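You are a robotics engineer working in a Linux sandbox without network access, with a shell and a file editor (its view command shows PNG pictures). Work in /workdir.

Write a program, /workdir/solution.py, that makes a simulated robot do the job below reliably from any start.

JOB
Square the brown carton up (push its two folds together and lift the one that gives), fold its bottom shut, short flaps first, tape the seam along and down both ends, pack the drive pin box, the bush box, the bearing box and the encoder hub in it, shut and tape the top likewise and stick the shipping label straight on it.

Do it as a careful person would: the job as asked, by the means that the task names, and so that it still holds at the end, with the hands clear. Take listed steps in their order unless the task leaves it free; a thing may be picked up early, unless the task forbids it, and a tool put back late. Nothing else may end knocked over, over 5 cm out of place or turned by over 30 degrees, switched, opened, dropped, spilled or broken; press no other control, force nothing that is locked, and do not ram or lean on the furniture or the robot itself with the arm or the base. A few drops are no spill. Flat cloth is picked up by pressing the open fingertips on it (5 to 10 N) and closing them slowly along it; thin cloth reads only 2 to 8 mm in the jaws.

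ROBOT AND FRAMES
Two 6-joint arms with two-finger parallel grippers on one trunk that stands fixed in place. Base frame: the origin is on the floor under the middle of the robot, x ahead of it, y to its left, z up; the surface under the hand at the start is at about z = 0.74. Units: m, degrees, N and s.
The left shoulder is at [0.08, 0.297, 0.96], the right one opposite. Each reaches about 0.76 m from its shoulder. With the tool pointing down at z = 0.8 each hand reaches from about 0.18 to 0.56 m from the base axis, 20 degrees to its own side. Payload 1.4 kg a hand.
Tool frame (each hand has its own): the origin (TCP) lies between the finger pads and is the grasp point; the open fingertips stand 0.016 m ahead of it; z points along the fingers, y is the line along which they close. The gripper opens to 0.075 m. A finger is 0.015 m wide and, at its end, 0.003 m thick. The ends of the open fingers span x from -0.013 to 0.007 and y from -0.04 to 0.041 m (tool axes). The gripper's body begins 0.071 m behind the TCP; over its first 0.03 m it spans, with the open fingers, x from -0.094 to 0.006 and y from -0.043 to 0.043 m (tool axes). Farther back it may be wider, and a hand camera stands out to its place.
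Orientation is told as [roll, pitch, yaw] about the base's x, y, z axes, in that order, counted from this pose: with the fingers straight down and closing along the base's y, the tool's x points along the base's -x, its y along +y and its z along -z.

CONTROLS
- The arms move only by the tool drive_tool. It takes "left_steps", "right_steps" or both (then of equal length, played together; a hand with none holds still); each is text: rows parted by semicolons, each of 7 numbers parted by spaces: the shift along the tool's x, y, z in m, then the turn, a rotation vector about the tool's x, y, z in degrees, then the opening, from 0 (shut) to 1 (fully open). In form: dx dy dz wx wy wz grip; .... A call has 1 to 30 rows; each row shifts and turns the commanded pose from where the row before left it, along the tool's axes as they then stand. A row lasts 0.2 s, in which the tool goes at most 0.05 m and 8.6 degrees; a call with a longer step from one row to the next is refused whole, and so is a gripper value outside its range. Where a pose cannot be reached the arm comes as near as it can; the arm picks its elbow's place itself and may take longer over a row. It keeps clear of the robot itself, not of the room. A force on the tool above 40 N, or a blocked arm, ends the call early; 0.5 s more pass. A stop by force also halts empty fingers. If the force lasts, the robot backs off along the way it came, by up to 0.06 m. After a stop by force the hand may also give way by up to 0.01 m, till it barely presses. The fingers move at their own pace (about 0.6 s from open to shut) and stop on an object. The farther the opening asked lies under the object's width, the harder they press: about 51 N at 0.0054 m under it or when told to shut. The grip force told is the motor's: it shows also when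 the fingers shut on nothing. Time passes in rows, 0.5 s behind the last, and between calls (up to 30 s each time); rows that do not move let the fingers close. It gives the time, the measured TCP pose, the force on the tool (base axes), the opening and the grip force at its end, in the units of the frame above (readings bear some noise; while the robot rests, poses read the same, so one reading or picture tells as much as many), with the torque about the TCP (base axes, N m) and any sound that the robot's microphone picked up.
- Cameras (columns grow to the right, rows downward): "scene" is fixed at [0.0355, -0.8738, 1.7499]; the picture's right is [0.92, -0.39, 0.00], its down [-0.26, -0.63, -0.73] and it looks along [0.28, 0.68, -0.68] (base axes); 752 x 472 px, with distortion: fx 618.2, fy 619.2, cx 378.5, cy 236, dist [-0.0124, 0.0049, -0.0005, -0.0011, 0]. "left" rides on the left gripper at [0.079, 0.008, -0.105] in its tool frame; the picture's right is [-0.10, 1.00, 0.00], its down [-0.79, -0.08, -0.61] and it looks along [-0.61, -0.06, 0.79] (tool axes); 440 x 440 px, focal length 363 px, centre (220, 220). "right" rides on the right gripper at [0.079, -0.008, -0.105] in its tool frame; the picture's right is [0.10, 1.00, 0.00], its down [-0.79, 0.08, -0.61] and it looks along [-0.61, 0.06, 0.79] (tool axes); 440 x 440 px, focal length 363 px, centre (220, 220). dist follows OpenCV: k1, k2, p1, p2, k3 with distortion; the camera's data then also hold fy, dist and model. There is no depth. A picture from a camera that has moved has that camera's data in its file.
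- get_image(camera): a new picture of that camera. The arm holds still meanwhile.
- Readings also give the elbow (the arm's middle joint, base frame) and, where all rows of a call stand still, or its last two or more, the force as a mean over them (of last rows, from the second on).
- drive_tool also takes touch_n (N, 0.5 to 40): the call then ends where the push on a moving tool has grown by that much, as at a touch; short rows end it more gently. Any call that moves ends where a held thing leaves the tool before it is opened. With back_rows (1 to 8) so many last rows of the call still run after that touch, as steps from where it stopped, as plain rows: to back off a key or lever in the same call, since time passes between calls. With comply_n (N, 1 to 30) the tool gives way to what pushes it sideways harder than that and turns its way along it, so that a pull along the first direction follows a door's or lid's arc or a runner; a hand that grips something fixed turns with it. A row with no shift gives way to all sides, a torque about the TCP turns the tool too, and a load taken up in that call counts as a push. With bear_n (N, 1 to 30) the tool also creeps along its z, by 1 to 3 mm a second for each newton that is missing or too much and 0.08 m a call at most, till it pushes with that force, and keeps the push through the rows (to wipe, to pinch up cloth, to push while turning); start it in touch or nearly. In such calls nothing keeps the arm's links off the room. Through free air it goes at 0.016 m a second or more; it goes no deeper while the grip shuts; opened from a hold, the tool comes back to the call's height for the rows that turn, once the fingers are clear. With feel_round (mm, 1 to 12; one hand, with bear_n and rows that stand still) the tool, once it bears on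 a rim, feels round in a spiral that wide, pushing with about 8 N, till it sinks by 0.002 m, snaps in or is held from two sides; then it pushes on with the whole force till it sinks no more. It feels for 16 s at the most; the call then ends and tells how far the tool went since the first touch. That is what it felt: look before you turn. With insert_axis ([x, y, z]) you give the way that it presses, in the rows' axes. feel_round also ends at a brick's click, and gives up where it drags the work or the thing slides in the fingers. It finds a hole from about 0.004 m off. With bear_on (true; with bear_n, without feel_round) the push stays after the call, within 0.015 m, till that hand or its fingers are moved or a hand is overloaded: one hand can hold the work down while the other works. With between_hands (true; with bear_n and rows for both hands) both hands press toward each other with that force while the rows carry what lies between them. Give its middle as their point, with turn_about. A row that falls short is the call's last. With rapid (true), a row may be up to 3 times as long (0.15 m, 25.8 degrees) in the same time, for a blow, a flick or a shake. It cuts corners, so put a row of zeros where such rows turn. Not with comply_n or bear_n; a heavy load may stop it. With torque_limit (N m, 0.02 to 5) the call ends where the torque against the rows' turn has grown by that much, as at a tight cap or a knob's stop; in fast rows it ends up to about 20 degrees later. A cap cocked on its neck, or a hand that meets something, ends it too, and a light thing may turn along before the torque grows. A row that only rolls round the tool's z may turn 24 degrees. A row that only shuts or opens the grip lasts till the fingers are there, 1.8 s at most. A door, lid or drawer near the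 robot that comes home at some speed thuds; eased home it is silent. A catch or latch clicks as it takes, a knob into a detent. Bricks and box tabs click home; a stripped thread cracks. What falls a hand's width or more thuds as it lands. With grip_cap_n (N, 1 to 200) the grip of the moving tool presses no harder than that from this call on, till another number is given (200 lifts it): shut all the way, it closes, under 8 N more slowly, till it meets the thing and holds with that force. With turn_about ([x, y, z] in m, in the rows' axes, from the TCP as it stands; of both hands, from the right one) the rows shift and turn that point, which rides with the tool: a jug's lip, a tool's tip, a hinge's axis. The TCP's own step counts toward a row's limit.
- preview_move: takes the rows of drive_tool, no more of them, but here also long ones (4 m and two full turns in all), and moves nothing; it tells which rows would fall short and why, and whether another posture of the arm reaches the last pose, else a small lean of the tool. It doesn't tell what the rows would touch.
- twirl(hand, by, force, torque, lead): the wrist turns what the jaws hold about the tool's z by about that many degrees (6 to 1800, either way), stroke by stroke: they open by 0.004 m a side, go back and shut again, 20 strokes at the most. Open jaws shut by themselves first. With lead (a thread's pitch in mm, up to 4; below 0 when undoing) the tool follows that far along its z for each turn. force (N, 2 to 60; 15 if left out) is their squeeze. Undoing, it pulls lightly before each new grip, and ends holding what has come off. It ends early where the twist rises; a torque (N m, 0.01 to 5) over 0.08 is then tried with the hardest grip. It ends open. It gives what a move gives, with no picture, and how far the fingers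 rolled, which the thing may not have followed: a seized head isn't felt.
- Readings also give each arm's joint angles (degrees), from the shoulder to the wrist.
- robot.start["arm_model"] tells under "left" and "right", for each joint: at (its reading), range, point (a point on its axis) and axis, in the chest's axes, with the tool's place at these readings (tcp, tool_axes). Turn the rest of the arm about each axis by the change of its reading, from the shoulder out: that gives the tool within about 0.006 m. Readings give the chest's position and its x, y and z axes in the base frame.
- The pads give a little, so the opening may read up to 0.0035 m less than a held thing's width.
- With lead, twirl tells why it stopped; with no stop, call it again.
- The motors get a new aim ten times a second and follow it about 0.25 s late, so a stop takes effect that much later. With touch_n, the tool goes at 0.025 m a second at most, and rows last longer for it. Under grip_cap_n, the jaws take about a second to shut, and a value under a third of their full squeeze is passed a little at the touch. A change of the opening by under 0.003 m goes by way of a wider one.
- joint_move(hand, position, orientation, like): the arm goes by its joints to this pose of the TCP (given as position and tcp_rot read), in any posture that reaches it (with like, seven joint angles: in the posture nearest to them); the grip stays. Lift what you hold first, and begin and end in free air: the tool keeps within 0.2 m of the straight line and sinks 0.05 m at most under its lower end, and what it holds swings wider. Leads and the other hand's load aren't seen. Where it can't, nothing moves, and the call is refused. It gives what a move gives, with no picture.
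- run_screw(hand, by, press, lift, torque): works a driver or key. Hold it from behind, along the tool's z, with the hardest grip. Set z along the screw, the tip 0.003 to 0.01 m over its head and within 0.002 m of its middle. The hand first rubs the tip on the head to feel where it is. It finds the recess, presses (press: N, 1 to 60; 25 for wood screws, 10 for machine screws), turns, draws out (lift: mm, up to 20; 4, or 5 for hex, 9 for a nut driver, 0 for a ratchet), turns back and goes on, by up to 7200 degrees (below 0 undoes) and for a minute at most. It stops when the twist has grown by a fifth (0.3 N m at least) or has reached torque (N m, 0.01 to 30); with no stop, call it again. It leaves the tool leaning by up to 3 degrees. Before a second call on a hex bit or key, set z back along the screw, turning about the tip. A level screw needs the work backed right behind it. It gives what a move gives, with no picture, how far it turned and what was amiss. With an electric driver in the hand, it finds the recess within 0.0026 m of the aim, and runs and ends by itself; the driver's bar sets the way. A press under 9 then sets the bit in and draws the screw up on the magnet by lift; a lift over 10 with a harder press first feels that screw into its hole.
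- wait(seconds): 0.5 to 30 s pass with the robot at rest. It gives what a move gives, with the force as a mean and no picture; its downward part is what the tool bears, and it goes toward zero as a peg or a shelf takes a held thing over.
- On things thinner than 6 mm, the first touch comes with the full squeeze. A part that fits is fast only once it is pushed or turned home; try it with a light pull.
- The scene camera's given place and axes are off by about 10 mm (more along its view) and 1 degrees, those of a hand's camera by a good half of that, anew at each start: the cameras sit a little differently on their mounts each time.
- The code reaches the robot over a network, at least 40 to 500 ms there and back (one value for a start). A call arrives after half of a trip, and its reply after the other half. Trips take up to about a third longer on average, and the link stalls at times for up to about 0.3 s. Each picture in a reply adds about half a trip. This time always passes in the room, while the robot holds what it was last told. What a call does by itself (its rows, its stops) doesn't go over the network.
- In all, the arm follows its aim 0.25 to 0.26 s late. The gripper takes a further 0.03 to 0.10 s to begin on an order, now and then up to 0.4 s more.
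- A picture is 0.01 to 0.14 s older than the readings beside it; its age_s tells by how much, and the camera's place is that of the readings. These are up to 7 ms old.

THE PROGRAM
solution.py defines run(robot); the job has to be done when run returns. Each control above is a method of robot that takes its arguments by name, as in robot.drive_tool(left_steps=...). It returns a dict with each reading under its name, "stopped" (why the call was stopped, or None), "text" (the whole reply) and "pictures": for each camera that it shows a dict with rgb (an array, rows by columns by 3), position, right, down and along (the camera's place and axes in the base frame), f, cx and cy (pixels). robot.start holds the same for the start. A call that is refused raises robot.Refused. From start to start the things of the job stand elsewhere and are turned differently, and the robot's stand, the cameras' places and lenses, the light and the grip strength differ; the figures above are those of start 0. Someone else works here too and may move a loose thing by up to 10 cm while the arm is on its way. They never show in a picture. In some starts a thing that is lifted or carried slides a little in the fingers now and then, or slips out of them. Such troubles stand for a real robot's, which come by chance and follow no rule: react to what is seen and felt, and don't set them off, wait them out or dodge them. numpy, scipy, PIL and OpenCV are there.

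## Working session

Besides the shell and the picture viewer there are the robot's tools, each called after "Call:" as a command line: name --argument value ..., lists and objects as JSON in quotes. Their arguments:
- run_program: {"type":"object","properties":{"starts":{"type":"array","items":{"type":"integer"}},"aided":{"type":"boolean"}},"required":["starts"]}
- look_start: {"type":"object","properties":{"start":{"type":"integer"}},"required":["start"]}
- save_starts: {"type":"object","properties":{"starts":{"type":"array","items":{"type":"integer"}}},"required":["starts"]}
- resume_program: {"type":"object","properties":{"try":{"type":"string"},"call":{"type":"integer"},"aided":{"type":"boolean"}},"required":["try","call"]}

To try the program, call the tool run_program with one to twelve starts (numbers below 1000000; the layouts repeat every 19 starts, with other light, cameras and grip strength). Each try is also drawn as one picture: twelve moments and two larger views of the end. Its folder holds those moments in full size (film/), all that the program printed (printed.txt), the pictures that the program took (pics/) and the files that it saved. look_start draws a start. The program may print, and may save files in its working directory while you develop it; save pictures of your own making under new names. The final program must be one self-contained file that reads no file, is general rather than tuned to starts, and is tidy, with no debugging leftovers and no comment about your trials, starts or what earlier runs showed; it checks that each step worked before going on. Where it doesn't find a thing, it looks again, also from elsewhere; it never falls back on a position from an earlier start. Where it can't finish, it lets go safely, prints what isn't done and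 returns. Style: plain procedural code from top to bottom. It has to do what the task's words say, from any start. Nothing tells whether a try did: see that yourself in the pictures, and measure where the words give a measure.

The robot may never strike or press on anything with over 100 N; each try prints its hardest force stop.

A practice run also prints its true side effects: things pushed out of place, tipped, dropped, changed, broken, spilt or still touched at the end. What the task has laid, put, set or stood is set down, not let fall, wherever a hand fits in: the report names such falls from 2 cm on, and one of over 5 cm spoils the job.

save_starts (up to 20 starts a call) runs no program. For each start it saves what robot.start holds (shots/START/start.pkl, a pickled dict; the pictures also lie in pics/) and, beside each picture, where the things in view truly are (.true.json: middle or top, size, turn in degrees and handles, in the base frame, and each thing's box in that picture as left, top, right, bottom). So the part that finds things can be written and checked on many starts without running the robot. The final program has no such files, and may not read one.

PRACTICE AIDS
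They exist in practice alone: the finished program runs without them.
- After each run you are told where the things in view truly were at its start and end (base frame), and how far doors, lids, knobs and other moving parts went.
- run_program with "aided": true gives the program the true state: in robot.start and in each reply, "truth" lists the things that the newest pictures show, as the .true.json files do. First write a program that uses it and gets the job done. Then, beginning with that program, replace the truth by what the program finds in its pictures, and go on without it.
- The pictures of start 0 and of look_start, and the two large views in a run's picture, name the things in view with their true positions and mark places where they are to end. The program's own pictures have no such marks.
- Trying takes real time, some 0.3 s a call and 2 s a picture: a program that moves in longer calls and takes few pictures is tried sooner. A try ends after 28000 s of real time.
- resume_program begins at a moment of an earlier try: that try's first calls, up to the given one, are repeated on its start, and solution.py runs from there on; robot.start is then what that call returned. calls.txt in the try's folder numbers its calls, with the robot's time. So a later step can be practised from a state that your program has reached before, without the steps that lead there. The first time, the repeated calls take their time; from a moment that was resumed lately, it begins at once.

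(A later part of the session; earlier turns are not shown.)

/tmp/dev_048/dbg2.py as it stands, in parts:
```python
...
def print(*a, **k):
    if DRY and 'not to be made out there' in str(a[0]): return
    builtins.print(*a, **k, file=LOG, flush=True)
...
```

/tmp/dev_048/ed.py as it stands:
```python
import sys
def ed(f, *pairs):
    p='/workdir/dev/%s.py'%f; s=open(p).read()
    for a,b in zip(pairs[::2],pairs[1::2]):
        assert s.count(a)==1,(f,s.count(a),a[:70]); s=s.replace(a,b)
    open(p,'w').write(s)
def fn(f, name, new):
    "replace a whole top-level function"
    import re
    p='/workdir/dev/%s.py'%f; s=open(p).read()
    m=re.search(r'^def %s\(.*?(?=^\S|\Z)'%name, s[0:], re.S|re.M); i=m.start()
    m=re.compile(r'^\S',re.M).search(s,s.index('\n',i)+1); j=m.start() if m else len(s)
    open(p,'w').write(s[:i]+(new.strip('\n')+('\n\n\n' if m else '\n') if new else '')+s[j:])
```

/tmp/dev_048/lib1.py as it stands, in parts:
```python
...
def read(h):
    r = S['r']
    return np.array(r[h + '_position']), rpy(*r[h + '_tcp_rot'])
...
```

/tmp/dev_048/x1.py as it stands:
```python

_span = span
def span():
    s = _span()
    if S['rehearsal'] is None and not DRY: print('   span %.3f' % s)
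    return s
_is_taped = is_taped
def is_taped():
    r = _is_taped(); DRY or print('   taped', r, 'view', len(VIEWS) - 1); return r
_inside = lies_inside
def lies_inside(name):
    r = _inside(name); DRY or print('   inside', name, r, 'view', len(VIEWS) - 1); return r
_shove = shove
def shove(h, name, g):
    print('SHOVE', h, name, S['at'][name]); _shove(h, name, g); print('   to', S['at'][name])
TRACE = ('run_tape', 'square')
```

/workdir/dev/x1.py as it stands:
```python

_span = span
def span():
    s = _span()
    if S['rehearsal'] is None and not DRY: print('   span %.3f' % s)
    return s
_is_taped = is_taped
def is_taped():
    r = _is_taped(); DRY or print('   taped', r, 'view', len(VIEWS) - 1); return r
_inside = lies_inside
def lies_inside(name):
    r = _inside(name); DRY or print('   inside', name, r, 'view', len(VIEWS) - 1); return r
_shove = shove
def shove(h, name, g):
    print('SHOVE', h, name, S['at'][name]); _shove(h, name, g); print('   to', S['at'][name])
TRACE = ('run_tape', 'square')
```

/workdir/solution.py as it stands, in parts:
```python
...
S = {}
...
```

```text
truly, at the start (base frame, m): brown carton middle [0.344, -0.111, 0.742], turned -66.0 degrees; brown carton inside top [0.304, -0.13, 0.828], turned -66.0 degrees; bush box middle [0.284, 0.253, 0.755], turned 103.0 degrees; bearing box middle [0.275, 0.072, 0.75], turned -91.0 degrees; encoder hub middle [0.351, 0.078, 0.753], turned -77.0 degrees; shipping label middle [0.513, 0.1, 0.815], turned -117.0 degrees; brown carton left bottom flap middle [0.248, -0.116, 0.749], turned to 0.0 degrees (shut 90.0, open 0.0); brown carton left wall middle [0.33, -0.079, 0.749], turned to 2.0 degrees (shut 90.0, open 0.0); brown carton front bottom flap middle [0.259, -0.15, 0.742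], turned to 0.0 degrees (shut 90.0, open 0.0); brown carton left top flap middle [0.412, -0.042, 0.749], turned to 0.0 degrees (shut 90.0, open 0.0); brown carton front top flap middle [0.43, -0.072, 0.742], turned to 0.0 degrees (shut 90.0, open 0.0); brown carton back wall middle [0.415, -0.266, 0.752], turned to 178.0 degrees (shut 90.0, open 0.0); brown carton back bottom flap middle [0.329, -0.305, 0.752], turned to 0.0 degrees (shut 90.0, open 0.0); brown carton back top flap middle [0.5, -0.227, 0.752], turned to 0.0 degrees (shut 90.0, open 0.0); label feeder middle [0.536, 0.089, 0.777], turned -117.0 degrees
truly, at the end (base frame, m): drive pin box middle [0.375, 0.173, 0.755], turned -114.0 degrees; brown carton inside top [0.304, -0.13, 0.828], turned -66.0 degrees; bush box middle [0.284, 0.253, 0.755], turned 103.0 degrees; bearing box middle [0.275, 0.072, 0.75], turned -91.0 degrees; encoder hub middle [0.351, 0.078, 0.753], turned -77.0 degrees; shipping label middle [0.513, 0.1, 0.815], turned -117.0 degrees; brown carton left wall middle [0.33, -0.079, 0.749], turned to 2.0 degrees (shut 90.0, open 0.0); brown carton left bottom flap middle [0.248, -0.116, 0.749], turned to 0.0 degrees (shut 90.0, open 0.0); brown carton left top flap middle [0.412, -0.042, 0.749], turned to 0.0 degrees (shut 90.0, open 0.0); brown carton front bottom flap middle [0.259, -0.15, 0.742], turned to 0.0 degrees (shut 90.0, open 0.0); brown carton front top flap middle [0.43, -0.072, 0.742], turned to 0.0 degrees (shut 90.0, open 0.0); label feeder middle [0.536, 0.089, 0.777], turned -117.0 degrees
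truly, parts that move: brown carton left bottom flap turns from 90 (shut) to 0 (open) degrees: 0 at the start, 0 to 0 on the way, 0 at the end; brown carton left wall turns from 90 (shut) to 0 (open) degrees: 2 at the start, 2 to 2 on the way, 2 at the end; brown carton front bottom flap turns from 90 (shut) to 0 (open) degrees: 0 at the start, 0 to 0 on the way, 0 at the end; brown carton left top flap turns from 90 (shut) to 0 (open) degrees: 0 at the start, 0 to 0 on the way, 0 at the end; brown carton front top flap turns from 90 (shut) to 0 (open) degrees: 0 at the start, 0 to 0 on the way, 0 at the end; brown carton back wall turns from 90 (shut) to 0 (open) degrees: 178 at the start, 178 to 178 on the way, 178 at the end; brown carton back bottom flap turns from 90 (shut) to 0 (open) degrees: 0 at the start, 0 to 0 on the way, 0 at the end; brown carton back top flap turns from 90 (shut) to 0 (open) degrees: 0 at the start, 0 to 0 on the way, 0 at the end

start 5: the program ran to its end; ended at 8 s after 4 calls; force stops 0; side effects: none; picture: runs/048_start5/film.png
truly, at the start (base frame, m): brown carton middle [0.35, -0.175, 0.742], turned -102.0 degrees; drive pin box middle [0.429, 0.171, 0.755], turned -9.0 degrees; brown carton inside top [0.306, -0.166, 0.828], turned -102.0 degrees; bush box middle [0.339, 0.25, 0.755], turned -75.0 degrees; bearing box middle [0.237, 0.02, 0.75], turned -173.0 degrees; encoder hub middle [0.315, 0.025, 0.753], turned 169.0 degrees; shipping label middle [0.522, 0.033, 0.815], turned -60.0 degrees; brown carton left bottom flap middle [0.27, -0.122, 0.749], turned to 0.0 degrees (shut 90.0, open 0.0); brown carton left wall middle [0.357, -0.141, 0.749], turned to 2.0 degrees (shut 90.0, open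 0.0); brown carton front bottom flap middle [0.258, -0.155, 0.742], turned to 0.0 degrees (shut 90.0, open 0.0); brown carton left top flap middle [0.445, -0.16, 0.749], turned to 0.0 degrees (shut 90.0, open 0.0); brown carton front top flap middle [0.442, -0.195, 0.742], turned to 0.0 degrees (shut 90.0, open 0.0); label feeder middle [0.545, 0.046, 0.777], turned -60.0 degrees; brown carton back bottom flap middle [0.222, -0.321, 0.752], turned to 0.0 degrees (shut 90.0, open 0.0); brown carton back wall middle [0.314, -0.341, 0.752], turned to 178.0 degrees (shut 90.0, open 0.0); brown carton right bottom flap middle [0.219, -0.356, 0.745], turned to -0.0 degrees (shut 90.0, open 0.0)
truly, at the end (base frame, m): brown carton middle [0.35, -0.175, 0.742], turned -102.0 degrees; drive pin box middle [0.429, 0.171, 0.755], turned -9.0 degrees; brown carton inside top [0.306, -0.166, 0.828], turned -102.0 degrees; bush box middle [0.339, 0.25, 0.755], turned -75.0 degrees; bearing box middle [0.237, 0.02, 0.75], turned -173.0 degrees; encoder hub middle [0.315, 0.025, 0.753], turned 169.0 degrees; shipping label middle [0.522, 0.033, 0.815], turned -60.0 degrees; brown carton left bottom flap middle [0.27, -0.122, 0.749], turned to 0.0 degrees (shut 90.0, open 0.0); brown carton left wall middle [0.357, -0.141, 0.749], turned to 2.0 degrees (shut 90.0, open 0.0); brown carton front bottom flap middle [0.258, -0.155, 0.742], turned to 0.0 degrees (shut 90.0, open 0.0); brown carton left top flap middle [0.445, -0.16, 0.749], turned to 0.0 degrees (shut 90.0, open 0.0); label feeder middle [0.545, 0.046, 0.777], turned -60.0 degrees
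truly, parts that move: brown carton left bottom flap turns from 90 (shut) to 0 (open) degrees: 0 at the start, 0 to 0 on the way, 0 at the end; brown carton left wall turns from 90 (shut) to 0 (open) degrees: 2 at the start, 2 to 2 on the way, 2 at the end; brown carton front bottom flap turns from 90 (shut) to 0 (open) degrees: 0 at the start, 0 to 0 on the way, 0 at the end; brown carton left top flap turns from 90 (shut) to 0 (open) degrees: 0 at the start, 0 to 0 on the way, 0 at the end; brown carton front top flap turns from 90 (shut) to 0 (open) degrees: 0 at the start, 0 to 0 on the way, 0 at the end; brown carton back bottom flap turns from 90 (shut) to 0 (open) degrees: 0 at the start, 0 to 0 on the way, 0 at the end; brown carton back wall turns from 90 (shut) to 0 (open) degrees: 178 at the start, 178 to 178 on the way, 178 at the end; brown carton right bottom flap turns from 90 (shut) to 0 (open) degrees: -0 at the start, -0 to -0 on the way, -0 at the end

start 7: the program ran to its end; ended at 8 s after 4 calls; force stops 0; side effects: none; picture: runs/048_start7/film.png
truly, at the start (base frame, m): brown carton middle [0.335, -0.154, 0.742], turned -101.0 degrees; drive pin box middle [0.315, 0.097, 0.755], turned -18.0 degrees; brown carton inside top [0.291, -0.145, 0.828], turned -101.0 degrees; bush box middle [0.307, 0.213, 0.755], turned -120.0 degrees; bearing box middle [0.194, 0.076, 0.75], turned -55.0 degrees; encoder hub middle [0.333, 0.313, 0.753], turned -102.0 degrees; shipping label middle [0.484, 0.08, 0.815], turned -97.0 degrees; brown carton left wall middle [0.342, -0.12, 0.749], turned to 2.0 degrees (shut 90.0, open 0.0); brown carton left bottom flap middle [0.254, -0.102, 0.749], turned to 0.0 degrees (shut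 90.0, open 0.0); brown carton front bottom flap middle [0.243, -0.136, 0.742], turned to 0.0 degrees (shut 90.0, open 0.0); brown carton left top flap middle [0.43, -0.138, 0.749], turned to 0.0 degrees (shut 90.0, open 0.0); brown carton front top flap middle [0.427, -0.173, 0.742], turned to 0.0 degrees (shut 90.0, open 0.0); label feeder middle [0.51, 0.076, 0.777], turned -97.0 degrees; brown carton back wall middle [0.301, -0.321, 0.752], turned to 178.0 degrees (shut 90.0, open 0.0); brown carton back bottom flap middle [0.209, -0.302, 0.752], turned to 0.0 degrees (shut 90.0, open 0.0); brown carton back top flap middle [0.393, -0.34, 0.752], turned to 0.0 degrees (shut 90.0, open 0.0)
truly, at the end (base frame, m): brown carton middle [0.335, -0.154, 0.742], turned -101.0 degrees; drive pin box middle [0.315, 0.097, 0.755], turned -18.0 degrees; brown carton inside top [0.291, -0.145, 0.828], turned -101.0 degrees; bush box middle [0.307, 0.213, 0.755], turned -120.0 degrees; bearing box middle [0.194, 0.076, 0.75], turned -55.0 degrees; encoder hub middle [0.333, 0.313, 0.753], turned -102.0 degrees; shipping label middle [0.484, 0.08, 0.815], turned -97.0 degrees; brown carton left bottom flap middle [0.254, -0.102, 0.749], turned to 0.0 degrees (shut 90.0, open 0.0); brown carton left wall middle [0.342, -0.12, 0.749], turned to 2.0 degrees (shut 90.0, open 0.0); brown carton front bottom flap middle [0.243, -0.136, 0.742], turned to 0.0 degrees (shut 90.0, open 0.0); label feeder middle [0.51, 0.076, 0.777], turned -97.0 degrees; brown carton left top flap middle [0.43, -0.138, 0.749], turned to 0.0 degrees (shut 90.0, open 0.0); brown carton front top flap middle [0.427, -0.173, 0.742], turned to 0.0 degrees (shut 90.0, open 0.0)
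truly, parts that move: brown carton left wall turns from 90 (shut) to 0 (open) degrees: 2 at the start, 2 to 2 on the way, 2 at the end; brown carton left bottom flap turns from 90 (shut) to 0 (open) degrees: 0 at the start, 0 to 0 on the way, 0 at the end; brown carton front bottom flap turns from 90 (shut) to 0 (open) degrees: 0 at the start, 0 to 0 on the way, 0 at the end; brown carton left top flap turns from 90 (shut) to 0 (open) degrees: 0 at the start, 0 to 0 on the way, 0 at the end; brown carton front top flap turns from 90 (shut) to 0 (open) degrees: 0 at the start, 0 to 0 on the way, 0 at the end; brown carton back wall turns from 90 (shut) to 0 (open) degrees: 178 at the start, 178 to 178 on the way, 178 at the end; brown carton back bottom flap turns from 90 (shut) to 0 (open) degrees: 0 at the start, 0 to 0 on the way, 0 at the end; brown carton back top flap turns from 90 (shut) to 0 (open) degrees: 0 at the start, 0 to 0 on the way, 0 at the end

start 8: the program ran to its end; ended at 11 s after 4 calls; force stops 0; side effects: none; picture: runs/048_start8/film.png
truly, at the start (base frame, m): brown carton middle [0.405, -0.19, 0.742], turned -88.0 degrees; drive pin box middle [0.339, 0.114, 0.755], turned 15.0 degrees; brown carton inside top [0.361, -0.192, 0.828], turned -88.0 degrees; bush box middle [0.243, 0.06, 0.755], turned -100.0 degrees; bearing box middle [0.299, 0.212, 0.75], turned -97.0 degrees; encoder hub middle [0.379, 0.036, 0.753], turned 172.0 degrees; shipping label middle [0.472, 0.165, 0.815], turned -98.0 degrees; brown carton front bottom flap middle [0.311, -0.194, 0.742], turned to 0.0 degrees (shut 90.0, open 0.0); brown carton left bottom flap middle [0.314, -0.159, 0.749], turned to 0.0 degrees (shut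 90.0, open 0.0); brown carton left wall middle [0.404, -0.155, 0.749], turned to 2.0 degrees (shut 90.0, open 0.0); brown carton back bottom flap middle [0.318, -0.364, 0.752], turned to 0.0 degrees (shut 90.0, open 0.0); brown carton back wall middle [0.412, -0.36, 0.752], turned to 178.0 degrees (shut 90.0, open 0.0); brown carton left top flap middle [0.494, -0.152, 0.749], turned to 0.0 degrees (shut 90.0, open 0.0); brown carton front top flap middle [0.499, -0.187, 0.742], turned to 0.0 degrees (shut 90.0, open 0.0); brown carton right bottom flap middle [0.323, -0.399, 0.745], turned to -0.0 degrees (shut 90.0, open 0.0); brown carton right wall middle [0.413, -0.395, 0.745], turned to 2.0 degrees (shut 90.0, open 0.0)
truly, at the end (base frame, m): brown carton middle [0.405, -0.19, 0.742], turned -88.0 degrees; drive pin box middle [0.339, 0.114, 0.755], turned 15.0 degrees; brown carton inside top [0.361, -0.192, 0.828], turned -88.0 degrees; bush box middle [0.243, 0.06, 0.755], turned -100.0 degrees; bearing box middle [0.299, 0.212, 0.75], turned -97.0 degrees; encoder hub middle [0.379, 0.036, 0.753], turned 172.0 degrees; shipping label middle [0.472, 0.165, 0.815], turned -98.0 degrees; label feeder middle [0.498, 0.161, 0.777], turned -98.0 degrees; brown carton left bottom flap middle [0.314, -0.159, 0.749], turned to 0.0 degrees (shut 90.0, open 0.0); brown carton left wall middle [0.404, -0.155, 0.749], turned to 2.0 degrees (shut 90.0, open 0.0); brown carton front bottom flap middle [0.311, -0.194, 0.742], turned to 0.0 degrees (shut 90.0, open 0.0)
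truly, parts that move: brown carton front bottom flap turns from 90 (shut) to 0 (open) degrees: 0 at the start, 0 to 0 on the way, 0 at the end; brown carton left bottom flap turns from 90 (shut) to 0 (open) degrees: 0 at the start, 0 to 0 on the way, 0 at the end; brown carton left wall turns from 90 (shut) to 0 (open) degrees: 2 at the start, 2 to 2 on the way, 2 at the end; brown carton back bottom flap turns from 90 (shut) to 0 (open) degrees: 0 at the start, 0 to 0 on the way, 0 at the end; brown carton back wall turns from 90 (shut) to 0 (open) degrees: 178 at the start, 178 to 178 on the way, 178 at the end; brown carton left top flap turns from 90 (shut) to 0 (open) degrees: 0 at the start, 0 to 0 on the way, 0 at the end; brown carton front top flap turns from 90 (shut) to 0 (open) degrees: 0 at the start, 0 to 0 on the way, 0 at the end; brown carton right bottom flap turns from 90 (shut) to 0 (open) degrees: -0 at the start, -0 to -0 on the way, -0 at the end

start 12: the program ran to its end; ended at 9 s after 4 calls; force stops 0; side effects: none; picture: runs/048_start12/film.png
truly, at the start (base frame, m): brown carton middle [0.286, -0.189, 0.742], turned -89.0 degrees; drive pin box middle [0.279, 0.271, 0.755], turned -41.0 degrees; brown carton inside top [0.241, -0.19, 0.828], turned -89.0 degrees; bush box middle [0.277, 0.168, 0.755], turned -98.0 degrees; bearing box middle [0.198, 0.064, 0.75], turned -15.0 degrees; encoder hub middle [0.314, 0.071, 0.753], turned -139.0 degrees; shipping label middle [0.461, 0.068, 0.815], turned -91.0 degrees; brown carton left top flap middle [0.375, -0.153, 0.749], turned to 0.0 degrees (shut 90.0, open 0.0); brown carton left wall middle [0.285, -0.154, 0.749], turned to 2.0 degrees (shut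 90.0, open 0.0); brown carton front top flap middle [0.38, -0.188, 0.742], turned to 0.0 degrees (shut 90.0, open 0.0); brown carton left bottom flap middle [0.195, -0.155, 0.749], turned to 0.0 degrees (shut 90.0, open 0.0); label feeder middle [0.487, 0.067, 0.777], turned -91.0 degrees; brown carton back top flap middle [0.382, -0.358, 0.752], turned to 0.0 degrees (shut 90.0, open 0.0); brown carton front bottom flap middle [0.192, -0.19, 0.742], turned to 0.0 degrees (shut 90.0, open 0.0); brown carton back wall middle [0.288, -0.359, 0.752], turned to 178.0 degrees (shut 90.0, open 0.0); brown carton right top flap middle [0.378, -0.393, 0.745], turned to -0.0 degrees (shut 90.0, open 0.0)
truly, at the end (base frame, m): brown carton middle [0.286, -0.189, 0.742], turned -89.0 degrees; drive pin box middle [0.279, 0.271, 0.755], turned -41.0 degrees; brown carton inside top [0.241, -0.19, 0.828], turned -89.0 degrees; bush box middle [0.277, 0.168, 0.755], turned -98.0 degrees; bearing box middle [0.198, 0.064, 0.75], turned -15.0 degrees; encoder hub middle [0.314, 0.071, 0.753], turned -139.0 degrees; shipping label middle [0.461, 0.068, 0.815], turned -91.0 degrees; brown carton left wall middle [0.285, -0.154, 0.749], turned to 2.0 degrees (shut 90.0, open 0.0); label feeder middle [0.487, 0.067, 0.777], turned -91.0 degrees; brown carton left bottom flap middle [0.195, -0.155, 0.749], turned to 0.0 degrees (shut 90.0, open 0.0); brown carton left top flap middle [0.375, -0.153, 0.749], turned to 0.0 degrees (shut 90.0, open 0.0); brown carton front bottom flap middle [0.192, -0.19, 0.742], turned to 0.0 degrees (shut 90.0, open 0.0); brown carton front top flap middle [0.38, -0.188, 0.742], turned to 0.0 degrees (shut 90.0, open 0.0)
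truly, parts that move: brown carton left top flap turns from 90 (shut) to 0 (open) degrees: 0 at the start, 0 to 0 on the way, 0 at the end; brown carton left wall turns from 90 (shut) to 0 (open) degrees: 2 at the start, 2 to 2 on the way, 2 at the end; brown carton front top flap turns from 90 (shut) to 0 (open) degrees: 0 at the start, 0 to 0 on the way, 0 at the end; brown carton left bottom flap turns from 90 (shut) to 0 (open) degrees: 0 at the start, 0 to 0 on the way, 0 at the end; brown carton back top flap turns from 90 (shut) to 0 (open) degrees: 0 at the start, 0 to 0 on the way, 0 at the end; brown carton front bottom flap turns from 90 (shut) to 0 (open) degrees: 0 at the start, 0 to 0 on the way, 0 at the end; brown carton back wall turns from 90 (shut) to 0 (open) degrees: 178 at the start, 178 to 178 on the way, 178 at the end; brown carton right top flap turns from 90 (shut) to 0 (open) degrees: -0 at the start, -0 to -0 on the way, -0 at the end

start 13: the program ran to its end; ended at 8 s after 4 calls; force stops 0; side effects: none; picture: runs/048_start13/film.png
truly, at the start (base frame, m): brown carton middle [0.424, -0.209, 0.742], turned -90.0 degrees; drive pin box middle [0.512, 0.146, 0.755], turned 87.0 degrees; brown carton inside top [0.379, -0.209, 0.828], turned -90.0 degrees; bush box middle [0.343, 0.15, 0.755], turned -83.0 degrees; bearing box middle [0.354, 0.0, 0.75], turned 61.0 degrees; encoder hub middle [0.445, 0.007, 0.753], turned 35.0 degrees; shipping label middle [0.623, 0.093, 0.815], turned -91.0 degrees; brown carton left bottom flap middle [0.334, -0.174, 0.749], turned to 0.0 degrees (shut 90.0, open 0.0); brown carton front bottom flap middle [0.33, -0.209, 0.742], turned to 0.0 degrees (shut 90.0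, open 0.0); brown carton left wall middle [0.424, -0.174, 0.749], turned to 2.0 degrees (shut 90.0, open 0.0); brown carton back bottom flap middle [0.329, -0.379, 0.752], turned to 0.0 degrees (shut 90.0, open 0.0); brown carton back wall middle [0.423, -0.379, 0.752], turned to 178.0 degrees (shut 90.0, open 0.0); brown carton right bottom flap middle [0.333, -0.414, 0.745], turned to -0.0 degrees (shut 90.0, open 0.0); brown carton left top flap middle [0.514, -0.175, 0.749], turned to 0.0 degrees (shut 90.0, open 0.0); brown carton front top flap middle [0.518, -0.21, 0.742], turned to 0.0 degrees (shut 90.0, open 0.0); brown carton right wall middle [0.423, -0.414, 0.745], turned to 2.0 degrees (shut 90.0, open 0.0)
truly, at the end (base frame, m): brown carton middle [0.424, -0.209, 0.742], turned -90.0 degrees; drive pin box middle [0.512, 0.146, 0.755], turned 87.0 degrees; brown carton inside top [0.379, -0.209, 0.828], turned -90.0 degrees; bush box middle [0.343, 0.15, 0.755], turned -83.0 degrees; bearing box middle [0.354, 0.0, 0.75], turned 61.0 degrees; encoder hub middle [0.445, 0.007, 0.753], turned 35.0 degrees; shipping label middle [0.623, 0.093, 0.815], turned -91.0 degrees; brown carton left bottom flap middle [0.334, -0.174, 0.749], turned to 0.0 degrees (shut 90.0, open 0.0); brown carton front bottom flap middle [0.33, -0.209, 0.742], turned to 0.0 degrees (shut 90.0, open 0.0); brown carton left wall middle [0.424, -0.174, 0.749], turned to 2.0 degrees (shut 90.0, open 0.0)
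truly, parts that move: brown carton left bottom flap turns from 90 (shut) to 0 (open) degrees: 0 at the start, 0 to 0 on the way, 0 at the end; brown carton front bottom flap turns from 90 (shut) to 0 (open) degrees: 0 at the start, 0 to 0 on the way, 0 at the end; brown carton left wall turns from 90 (shut) to 0 (open) degrees: 2 at the start, 2 to 2 on the way, 2 at the end; brown carton back bottom flap turns from 90 (shut) to 0 (open) degrees: 0 at the start, 0 to 0 on the way, 0 at the end; brown carton back wall turns from 90 (shut) to 0 (open) degrees: 178 at the start, 178 to 178 on the way, 178 at the end; brown carton right bottom flap turns from 90 (shut) to 0 (open) degrees: -0 at the start, -0 to -0 on the way, -0 at the end; brown carton left top flap turns from 90 (shut) to 0 (open) degrees: 0 at the start, 0 to 0 on the way, 0 at the end; brown carton front top flap turns from 90 (shut) to 0 (open) degrees: 0 at the start, 0 to 0 on the way, 0 at the end

start 15: the program ran to its end; ended at 7 s after 4 calls; force stops 0; side effects: none; picture: runs/048_start15/film.png
truly, at the start (base frame, m): brown carton middle [0.347, -0.217, 0.742], turned -60.0 degrees; brown carton inside top [0.308, -0.24, 0.828], turned -60.0 degrees; bush box middle [0.362, 0.024, 0.755], turned -17.0 degrees; bearing box middle [0.267, 0.002, 0.75], turned -162.0 degrees; encoder hub middle [0.47, 0.087, 0.753], turned 50.0 degrees; shipping label middle [0.553, -0.071, 0.815], turned -108.0 degrees; brown carton back wall middle [0.432, -0.364, 0.752], turned to 178.0 degrees (shut 90.0, open 0.0); brown carton left wall middle [0.329, -0.187, 0.749], turned to 2.0 degrees (shut 90.0, open 0.0); brown carton front bottom flap middle [0.266, -0.264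, 0.742], turned to 0.0 degrees (shut 90.0, open 0.0); brown carton left bottom flap middle [0.251, -0.232, 0.749], turned to 0.0 degrees (shut 90.0, open 0.0); brown carton back bottom flap middle [0.351, -0.411, 0.752], turned to 0.0 degrees (shut 90.0, open 0.0); brown carton front top flap middle [0.428, -0.17, 0.742], turned to 0.0 degrees (shut 90.0, open 0.0); brown carton left top flap middle [0.407, -0.142, 0.749], turned to 0.0 degrees (shut 90.0, open 0.0); brown carton back top flap middle [0.513, -0.317, 0.752], turned to 0.0 degrees (shut 90.0, open 0.0); label feeder middle [0.578, -0.078, 0.777], turned -108.0 degrees; leaflet middle [0.725, -0.405, 0.873], turned -94.0 degrees
truly, at the end (base frame, m): brown carton middle [0.347, -0.217, 0.742], turned -60.0 degrees; drive pin box middle [0.261, 0.129, 0.755], turned -28.0 degrees; brown carton inside top [0.308, -0.24, 0.828], turned -60.0 degrees; bush box middle [0.362, 0.024, 0.755], turned -17.0 degrees; bearing box middle [0.267, 0.002, 0.75], turned -162.0 degrees; encoder hub middle [0.47, 0.087, 0.753], turned 50.0 degrees; shipping label middle [0.553, -0.071, 0.815], turned -108.0 degrees; brown carton left wall middle [0.329, -0.187, 0.749], turned to 2.0 degrees (shut 90.0, open 0.0); brown carton left top flap middle [0.407, -0.142, 0.749], turned to 0.0 degrees (shut 90.0, open 0.0); brown carton left bottom flap middle [0.251, -0.232, 0.749], turned to 0.0 degrees (shut 90.0, open 0.0); brown carton front top flap middle [0.428, -0.17, 0.742], turned to 0.0 degrees (shut 90.0, open 0.0)
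truly, parts that move: brown carton back wall turns from 90 (shut) to 0 (open) degrees: 178 at the start, 178 to 178 on the way, 178 at the end; brown carton left wall turns from 90 (shut) to 0 (open) degrees: 2 at the start, 2 to 2 on the way, 2 at the end; brown carton front bottom flap turns from 90 (shut) to 0 (open) degrees: 0 at the start, 0 to 0 on the way, 0 at the end; brown carton left bottom flap turns from 90 (shut) to 0 (open) degrees: 0 at the start, 0 to 0 on the way, 0 at the end; brown carton back bottom flap turns from 90 (shut) to 0 (open) degrees: 0 at the start, 0 to 0 on the way, 0 at the end; brown carton front top flap turns from 90 (shut) to 0 (open) degrees: 0 at the start, 0 to 0 on the way, 0 at the end; brown carton left top flap turns from 90 (shut) to 0 (open) degrees: 0 at the start, 0 to 0 on the way, 0 at the end; brown carton back top flap turns from 90 (shut) to 0 (open) degrees: 0 at the start, 0 to 0 on the way, 0 at the end

start 17: the program ran to its end; ended at 7 s after 4 calls; force stops 0; side effects: none; picture: runs/048_start17/film.png
truly, at the start (base frame, m): brown carton middle [0.411, -0.102, 0.742], turned -86.0 degrees; drive pin box middle [0.411, 0.305, 0.755], turned -95.0 degrees; brown carton inside top [0.367, -0.106, 0.828], turned -86.0 degrees; bush box middle [0.275, 0.236, 0.755], turned -113.0 degrees; bearing box middle [0.386, 0.222, 0.75], turned 4.0 degrees; encoder hub middle [0.341, 0.132, 0.753], turned 79.0 degrees; shipping label middle [0.491, 0.16, 0.815], turned -99.0 degrees; brown carton left bottom flap middle [0.319, -0.074, 0.749], turned to 0.0 degrees (shut 90.0, open 0.0); brown carton front bottom flap middle [0.318, -0.109, 0.742], turned to 0.0 degrees (shut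 90.0, open 0.0); brown carton left wall middle [0.409, -0.067, 0.749], turned to 2.0 degrees (shut 90.0, open 0.0); brown carton left top flap middle [0.499, -0.061, 0.749], turned to 0.0 degrees (shut 90.0, open 0.0); brown carton back bottom flap middle [0.33, -0.279, 0.752], turned to 0.0 degrees (shut 90.0, open 0.0); brown carton front top flap middle [0.505, -0.096, 0.742], turned to 0.0 degrees (shut 90.0, open 0.0); label feeder middle [0.517, 0.156, 0.777], turned -99.0 degrees; brown carton back wall middle [0.424, -0.272, 0.752], turned to 178.0 degrees (shut 90.0, open 0.0); brown carton right bottom flap middle [0.337, -0.314, 0.745], turned to -0.0 degrees (shut 90.0, open 0.0)
truly, at the end (base frame, m): brown carton middle [0.411, -0.102, 0.742], turned -86.0 degrees; drive pin box middle [0.411, 0.305, 0.755], turned -95.0 degrees; brown carton inside top [0.367, -0.106, 0.828], turned -86.0 degrees; bush box middle [0.275, 0.236, 0.755], turned -113.0 degrees; bearing box middle [0.386, 0.222, 0.75], turned 4.0 degrees; encoder hub middle [0.341, 0.132, 0.753], turned 79.0 degrees; shipping label middle [0.491, 0.16, 0.815], turned -99.0 degrees; label feeder middle [0.517, 0.156, 0.777], turned -99.0 degrees; brown carton left bottom flap middle [0.319, -0.074, 0.749], turned to 0.0 degrees (shut 90.0, open 0.0); brown carton front bottom flap middle [0.318, -0.109, 0.742], turned to 0.0 degrees (shut 90.0, open 0.0); brown carton left wall middle [0.409, -0.067, 0.749], turned to 2.0 degrees (shut 90.0, open 0.0); brown carton left top flap middle [0.499, -0.061, 0.749], turned to 0.0 degrees (shut 90.0, open 0.0)
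truly, parts that move: brown carton left bottom flap turns from 90 (shut) to 0 (open) degrees: 0 at the start, 0 to 0 on the way, 0 at the end; brown carton front bottom flap turns from 90 (shut) to 0 (open) degrees: 0 at the start, 0 to 0 on the way, 0 at the end; brown carton left wall turns from 90 (shut) to 0 (open) degrees: 2 at the start, 2 to 2 on the way, 2 at the end; brown carton left top flap turns from 90 (shut) to 0 (open) degrees: 0 at the start, 0 to 0 on the way, 0 at the end; brown carton back bottom flap turns from 90 (shut) to 0 (open) degrees: 0 at the start, 0 to 0 on the way, 0 at the end; brown carton front top flap turns from 90 (shut) to 0 (open) degrees: 0 at the start, 0 to 0 on the way, 0 at the end; brown carton back wall turns from 90 (shut) to 0 (open) degrees: 178 at the start, 178 to 178 on the way, 178 at the end; brown carton right bottom flap turns from 90 (shut) to 0 (open) degrees: -0 at the start, -0 to -0 on the way, -0 at the end

start 18: the program ran to its end; ended at 8 s after 4 calls; force stops 0; side effects: none; picture: runs/048_start18/film.png
truly, at the start (base frame, m): drive pin box middle [0.242, 0.1, 0.755], turned 23.0 degrees; brown carton inside top [0.393, -0.182, 0.828], turned -113.0 degrees; bush box middle [0.253, 0.01, 0.755], turned -156.0 degrees; bearing box middle [0.338, 0.073, 0.75], turned 180.0 degrees; encoder hub middle [0.272, -0.081, 0.753], turned 15.0 degrees; shipping label middle [0.456, 0.071, 0.815], turned -99.0 degrees; brown carton back bottom flap middle [0.282, -0.32, 0.752], turned to 0.0 degrees (shut 90.0, open 0.0); brown carton front bottom flap middle [0.348, -0.163, 0.742], turned to 0.0 degrees (shut 90.0, open 0.0); brown carton left bottom flap middle [0.365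, -0.132, 0.749], turned to 0.0 degrees (shut 90.0, open 0.0); brown carton back wall middle [0.369, -0.356, 0.752], turned to 178.0 degrees (shut 90.0, open 0.0); brown carton right bottom flap middle [0.272, -0.354, 0.745], turned to -0.0 degrees (shut 90.0, open 0.0); brown carton left wall middle [0.448, -0.167, 0.749], turned to 2.0 degrees (shut 90.0, open 0.0); brown carton right wall middle [0.355, -0.389, 0.745], turned to 2.0 degrees (shut 90.0, open 0.0); brown carton back top flap middle [0.455, -0.392, 0.752], turned to 0.0 degrees (shut 90.0, open 0.0); brown carton front top flap middle [0.521, -0.236, 0.742], turned to 0.0 degrees (shut 90.0, open 0.0); brown carton left top flap middle [0.531, -0.202, 0.749], turned to 0.0 degrees (shut 90.0, open 0.0)
truly, at the end (base frame, m): drive pin box middle [0.242, 0.1, 0.755], turned 23.0 degrees; brown carton inside top [0.393, -0.182, 0.828], turned -113.0 degrees; bush box middle [0.253, 0.01, 0.755], turned -156.0 degrees; bearing box middle [0.338, 0.073, 0.75], turned 180.0 degrees; encoder hub middle [0.272, -0.081, 0.753], turned 15.0 degrees; shipping label middle [0.456, 0.071, 0.815], turned -99.0 degrees; brown carton left bottom flap middle [0.365, -0.132, 0.749], turned to 0.0 degrees (shut 90.0, open 0.0); brown carton front bottom flap middle [0.348, -0.163, 0.742], turned to 0.0 degrees (shut 90.0, open 0.0); label feeder middle [0.482, 0.067, 0.777], turned -99.0 degrees; brown carton left wall middle [0.448, -0.167, 0.749], turned to 2.0 degrees (shut 90.0, open 0.0)
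truly, parts that move: brown carton back bottom flap turns from 90 (shut) to 0 (open) degrees: 0 at the start, 0 to 0 on the way, 0 at the end; brown carton front bottom flap turns from 90 (shut) to 0 (open) degrees: 0 at the start, 0 to 0 on the way, 0 at the end; brown carton left bottom flap turns from 90 (shut) to 0 (open) degrees: 0 at the start, 0 to 0 on the way, 0 at the end; brown carton back wall turns from 90 (shut) to 0 (open) degrees: 178 at the start, 178 to 178 on the way, 178 at the end; brown carton right bottom flap turns from 90 (shut) to 0 (open) degrees: -0 at the start, -0 to -0 on the way, -0 at the end; brown carton left wall turns from 90 (shut) to 0 (open) degrees: 2 at the start, 2 to 2 on the way, 2 at the end; brown carton right wall turns from 90 (shut) to 0 (open) degrees: 2 at the start, 2 to 2 on the way, 2 at the end; brown carton back top flap turns from 90 (shut) to 0 (open) degrees: 0 at the start, 0 to 0 on the way, 0 at the end
```

```bash
cd /workdir; cat runs/048_start0/log.txt | cut -c1-220; sed -n '/^def look(/,/^def /p' dev/d_see.py
```

```text
== survey t0 cpu0 call 0
Traceback (most recent call last):
  File "solution.py", line 1822, in attempt
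    return step(*arguments)
  File "solution.py", line 1126, in survey
    views.append(look(h))
                 ~~~~^^^
  File "solution.py", line 2092, in look
    v = _look(h); v['n'] = len(VIEWS); VIEWS.append(1); os.makedirs('views', exist_ok=True)
  File "solution.py", line 688, in look
    picture = S['robot'].get_image(camera=h)['pictures'][h]
              ~~~~~~~~~~~~~~~~~~~~^^^^^^^^^^
  File "solution.py", line 2048, in g
    if not DRY and (r['time_s'] > 1900 or r['time_s'] > S.get('since', 0) + 520): raise RuntimeError('too long')
                    ~^^^^^^^^^^
KeyError: 'time_s'

END t6 cpu0
def look(h):
    pause()
    picture = S['robot'].get_image(camera=h)['pictures'][h]
    view = dict(hand=h, rgb=np.asarray(picture['rgb']), f=picture['f'], centre=vec(picture['cx'], picture['cy']) - 0.5,
                gap=gap(h), joints=bent_joints(h), held=S['held'][h])
    if h in S['table']:
        sort_colours(view)
    return view


def fit(views, shape_at, guess, spread, reaches=(40, 20, 10, 5, 3)):
```

```bash
cd /workdir; python3 - <<'EOF'
exec(open('/workdir/dev/ed.py').read())
ed('dbg2', "if not DRY and (r['time_s'] > 1900 or r['time_s'] > S.get('since', 0) + 520)", "if not DRY and (r.get('time_s', 0) > 1900 or r.get('time_s', 0) > S.get('since', 0) + 520)")
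open('/workdir/dev/x1.py','a').write('''
def _guard(name):
    f = globals()[name]
    def g(*a):
        try: return f(*a)
        except (Failed, RuntimeError, S['robot'].Refused): raise
        except Exception: print('BUG', traceback.format_exc(limit=-3)); return True
    g.__name__ = name; globals()[name] = g
for _n in ('is_taped', 'lies_inside', 'label_lies_straight'): _guard(_n)
''')
EOF
./B dev/dbg2.py dev/x1.py
cat > dev/lint.py <<'EOF'
import ast,builtins,symtable,re,sys
src=open('/workdir/solution.py').read()
top=symtable.symtable(src,'s','exec'); known={s.get_name() for s in top.get_symbols() if s.is_assigned() or s.is_imported() or s.is_namespace()}|set(dir(builtins))
used=set()
def walk(t):
    for s in t.get_symbols():
        if s.is_referenced(): used.add(s.get_name())
        if s.is_global() and s.is_referenced() and s.get_name() not in known: print('undefined',s.get_name(),t.get_name())
    for c in t.get_children(): walk(c)
walk(top)
print('unused',sorted(known-set(dir(builtins))-used))
print(sorted(set(re.findall(r"S\['([a-z ]+)'\]",src))))
EOF
python3 dev/lint.py; cat dev/d_see.py | sed -n 1,135p
```

```text
unused ['on_level', 'scene']
['aside', 'at', 'done', 'fallen', 'flat carton', 'goal', 'grasp', 'grip', 'gun home', 'held', 'holding', 'label', 'leaning', 'load', 'packed', 'park', 'postures', 'rehearsal', 'reply', 'robot', 'room', 'sent', 'since', 'skip', 'spot', 'table', 'table top', 'tipped', 'tippings', 'toppled', 'work', 'zone']


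# ---------------------------------------------------------------- seeing
# Colours are told by log(red / green) and log(green / blue), counted from those of the table.

SHADES = [('table', 0, 0), ('table', -0.05, 0.045), ('brown', 0.41, 0.18), ('brown', 0.5, 0.3), ('orange', 0.62, 0.55),
          ('orange', 0.62, 0.85), ('red', 0.85, -0.08), ('red', 1.4, 0), ('blue', 0, -0.55), ('blue', -0.4, -0.75),
          ('green', -0.3, 0.27), ('grey', 0.21, -0.17), ('grey', 0.21, -0.05)]
COLOURS = ['table', 'brown', 'orange', 'red', 'blue', 'green', 'grey', 'dark', 'hand']
TIPS = np.array([(0.0056, -0.039, 0.0166), (0.0056, 0.039, 0.0166)])
CUBE = np.array([(x, y, z) for x in (-1, 1) for y in (-1, 1) for z in (-1, 1)])


def camera(view):
    """Place and axes (right, down, along) of the camera that took a view."""
    h = view['hand']
    p, R = fk(h, view['joints'] + ZERO[h])
    return p + R @ MOUNT[h][0], R @ MOUNT[h][1]


def to_pixels(view, points, eye, axes):
    c = (points - eye) @ axes
    return c[..., :2] / np.maximum(c[..., 2:], 0.01) * view['f'] + view['centre']


def project(view, points):
    return to_pixels(view, points, *camera(view))


def rays(view, pixels):
    return np.column_stack([(pixels - view['centre']) / view['f'], np.ones(len(pixels))])


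def on_level(view, pixels, z):
    """Where the rays through these pixels meet a level plane."""
    eye, axes = camera(view)
    d = rays(view, pixels) @ axes.T
    return eye + d * (z - eye[2]) / np.minimum(d[:, 2:], -0.05)


def fill(image, pixels, value, rim=0):
    hull = cv2.convexHull(np.clip(pixels, -3000, 3000).round().astype(np.int32))
    cv2.fillConvexPoly(image, hull, value)
    if rim:
        cv2.polylines(image, [hull], True, value, 2 * rim)


def chroma(view):
    smooth = cv2.GaussianBlur(view['rgb'].astype(np.float32), (0, 0), 0.8)
    logs = np.log(smooth + 6)
    return logs[..., 0] - logs[..., 1], logs[..., 1] - logs[..., 2], smooth.max(axis=2)


def table_colour(views):
    """The table is what these views show most of among the greenish colours."""
    a, b, light = np.stack([chroma(v) for v in views], axis=1)[:, :, ::4, ::4].reshape(3, -1)
    green = (b - a > 0.2) & (b - a < 0.7) & (light > 50)
    if green.sum() < 2000:
        raise Failed('the table is not to be seen')
    green &= np.abs(a - np.percentile(a[green], 15)) < 0.12
    return [np.median(c[green]) for c in (a, b, light)]


def sort_colours(view):
    """Gives each pixel of a view its colour's number, and its brightness against the table's."""
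    a, b, light = chroma(view)
    a0, b0, usual = S['table'][view['hand']]
    table = (np.hypot(a - a0, b - b0) < 0.08) & (light > 50)
    view['light'] = light / (np.median(light[table]) if table.sum() > 2000 else usual)
    nearest = np.argmin([(a - a0 - sa) ** 2 + (b - b0 - sb) ** 2 for _, sa, sb in SHADES], axis=0)
    colour = np.array([COLOURS.index(s[0]) for s in SHADES], np.uint8)[nearest]
    colour[view['light'] < np.where(colour == COLOURS.index('grey'), 0.6, 0.3)] = COLOURS.index('dark')
    _, patches, stats, _ = cv2.connectedComponentsWithStats((colour == COLOURS.index('brown')).astype(np.uint8), connectivity=4)
    colour[(patches > 0) & (stats[patches, cv2.CC_STAT_AREA] < 1500)] = COLOURS.index('dark')
    jaw = np.vstack([FINGER, FINGER * (1, 0, 1)]) + view['gap'] / 2 * Y
    held = [ball[:3] + CUBE * ball[3] for ball in view['held']]
    for part in (jaw, jaw * (1, -1, 1), CUBE * (0.056, 0.09, 0.012) + (-0.044, 0, -0.078), *held):
        fill(colour, to_pixels(view, part, *MOUNT[view['hand']]), COLOURS.index('hand'), 5)
    view.update(colour=colour, outlines={})


def mask(view, colour):
    if colour == 'white':
        return mask(view, 'grey') & (view['light'] > 1.15)
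    if colour == 'orange':
        return (view['colour'] == COLOURS.index(colour)) | mask(view, 'brown')
    return view['colour'] == COLOURS.index(colour)


def sample(image, pixels, how=cv2.INTER_LINEAR):
    return cv2.remap(image, np.asarray(pixels, np.float32), None, how, borderMode=cv2.BORDER_REPLICATE)


def outline(view, colour):
    """Points (u, v, and the outward normal) where a colour borders on the table; white and brown also stand out against some more."""
    if colour not in view['outlines']:
        outside = mask(view, 'table')
        if colour == 'white':
            outside |= (view['light'] < 1) & ~mask(view, 'hand')
        if colour == 'brown':
            outside |= mask(view, 'grey')
        inside = cv2.morphologyEx(mask(view, colour).astype(np.uint8), cv2.MORPH_OPEN, np.ones((3, 3)))
        contours = cv2.findContours(inside, cv2.RETR_LIST if colour == 'brown' else cv2.RETR_EXTERNAL, cv2.CHAIN_APPROX_NONE)[0]
        p = np.vstack([np.zeros((1, 2))] + [c[::4, 0] for c in contours if len(c) > 30])
        soft = cv2.GaussianBlur(inside.astype(np.float32), (0, 0), 2.5)
        n = -sample(np.dstack(np.gradient(soft)[::-1]), p[None])[0]
        n = n / (np.linalg.norm(n, axis=1, keepdims=True) + 1e-9)
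        along = p[:, None] + np.arange(-3, 6)[:, None] * n[:, None]
        good = sample(outside.astype(np.uint8), along[:, -2:], cv2.INTER_NEAREST).all(axis=1)
        good &= (along > 2).all(axis=(1, 2)) & (along < len(inside) - 3).all(axis=(1, 2))
        profile = sample(view['rgb'].astype(np.float32), along)
        if colour == 'white':
            profile = profile.mean(axis=2, keepdims=True)
        else:
            profile = profile - profile.mean(axis=2, keepdims=True)
        step = profile[:, :1] - profile[:, -1:]
        share = np.clip(((profile - profile[:, -1:]) * step).sum(2) / ((step ** 2).sum(2) + 1e-6), 0, 1)
        view['outlines'][colour] = np.hstack([p + (share.sum(1)[:, None] - 3.5) * n, n])[good]
    return view['outlines'][colour]


def silhouette(view, pieces):
    """Points (u, v, normal) round a set of convex pieces as a view shows them, and the two corners that each lies between."""
    eye, axes = camera(view)
    found, hulls, first = [np.zeros((0, 7))], [], 0
    for k, piece in enumerate(pieces):
        if ((piece - eye) @ axes[:, 2]).min() > 0.02:
            uv = to_pixels(view, piece, eye, axes)
            a = cv2.convexHull(uv.astype(np.float32), returnPoints=False)[:, 0]
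            b = np.roll(a, -1)
            length = np.linalg.norm(uv[b] - uv[a], axis=1) + 1e-9
            normal = (uv[b] - uv[a])[:, ::-1] * (1, -1) / length[:, None]
            count = np.clip(length / 4, 1, 200).astype(int)
            i = np.repeat(np.arange(len(a)), count)
            t = (np.arange(len(i)) - np.repeat(np.cumsum(count) - count, count) + 0.5) / count[i]
```

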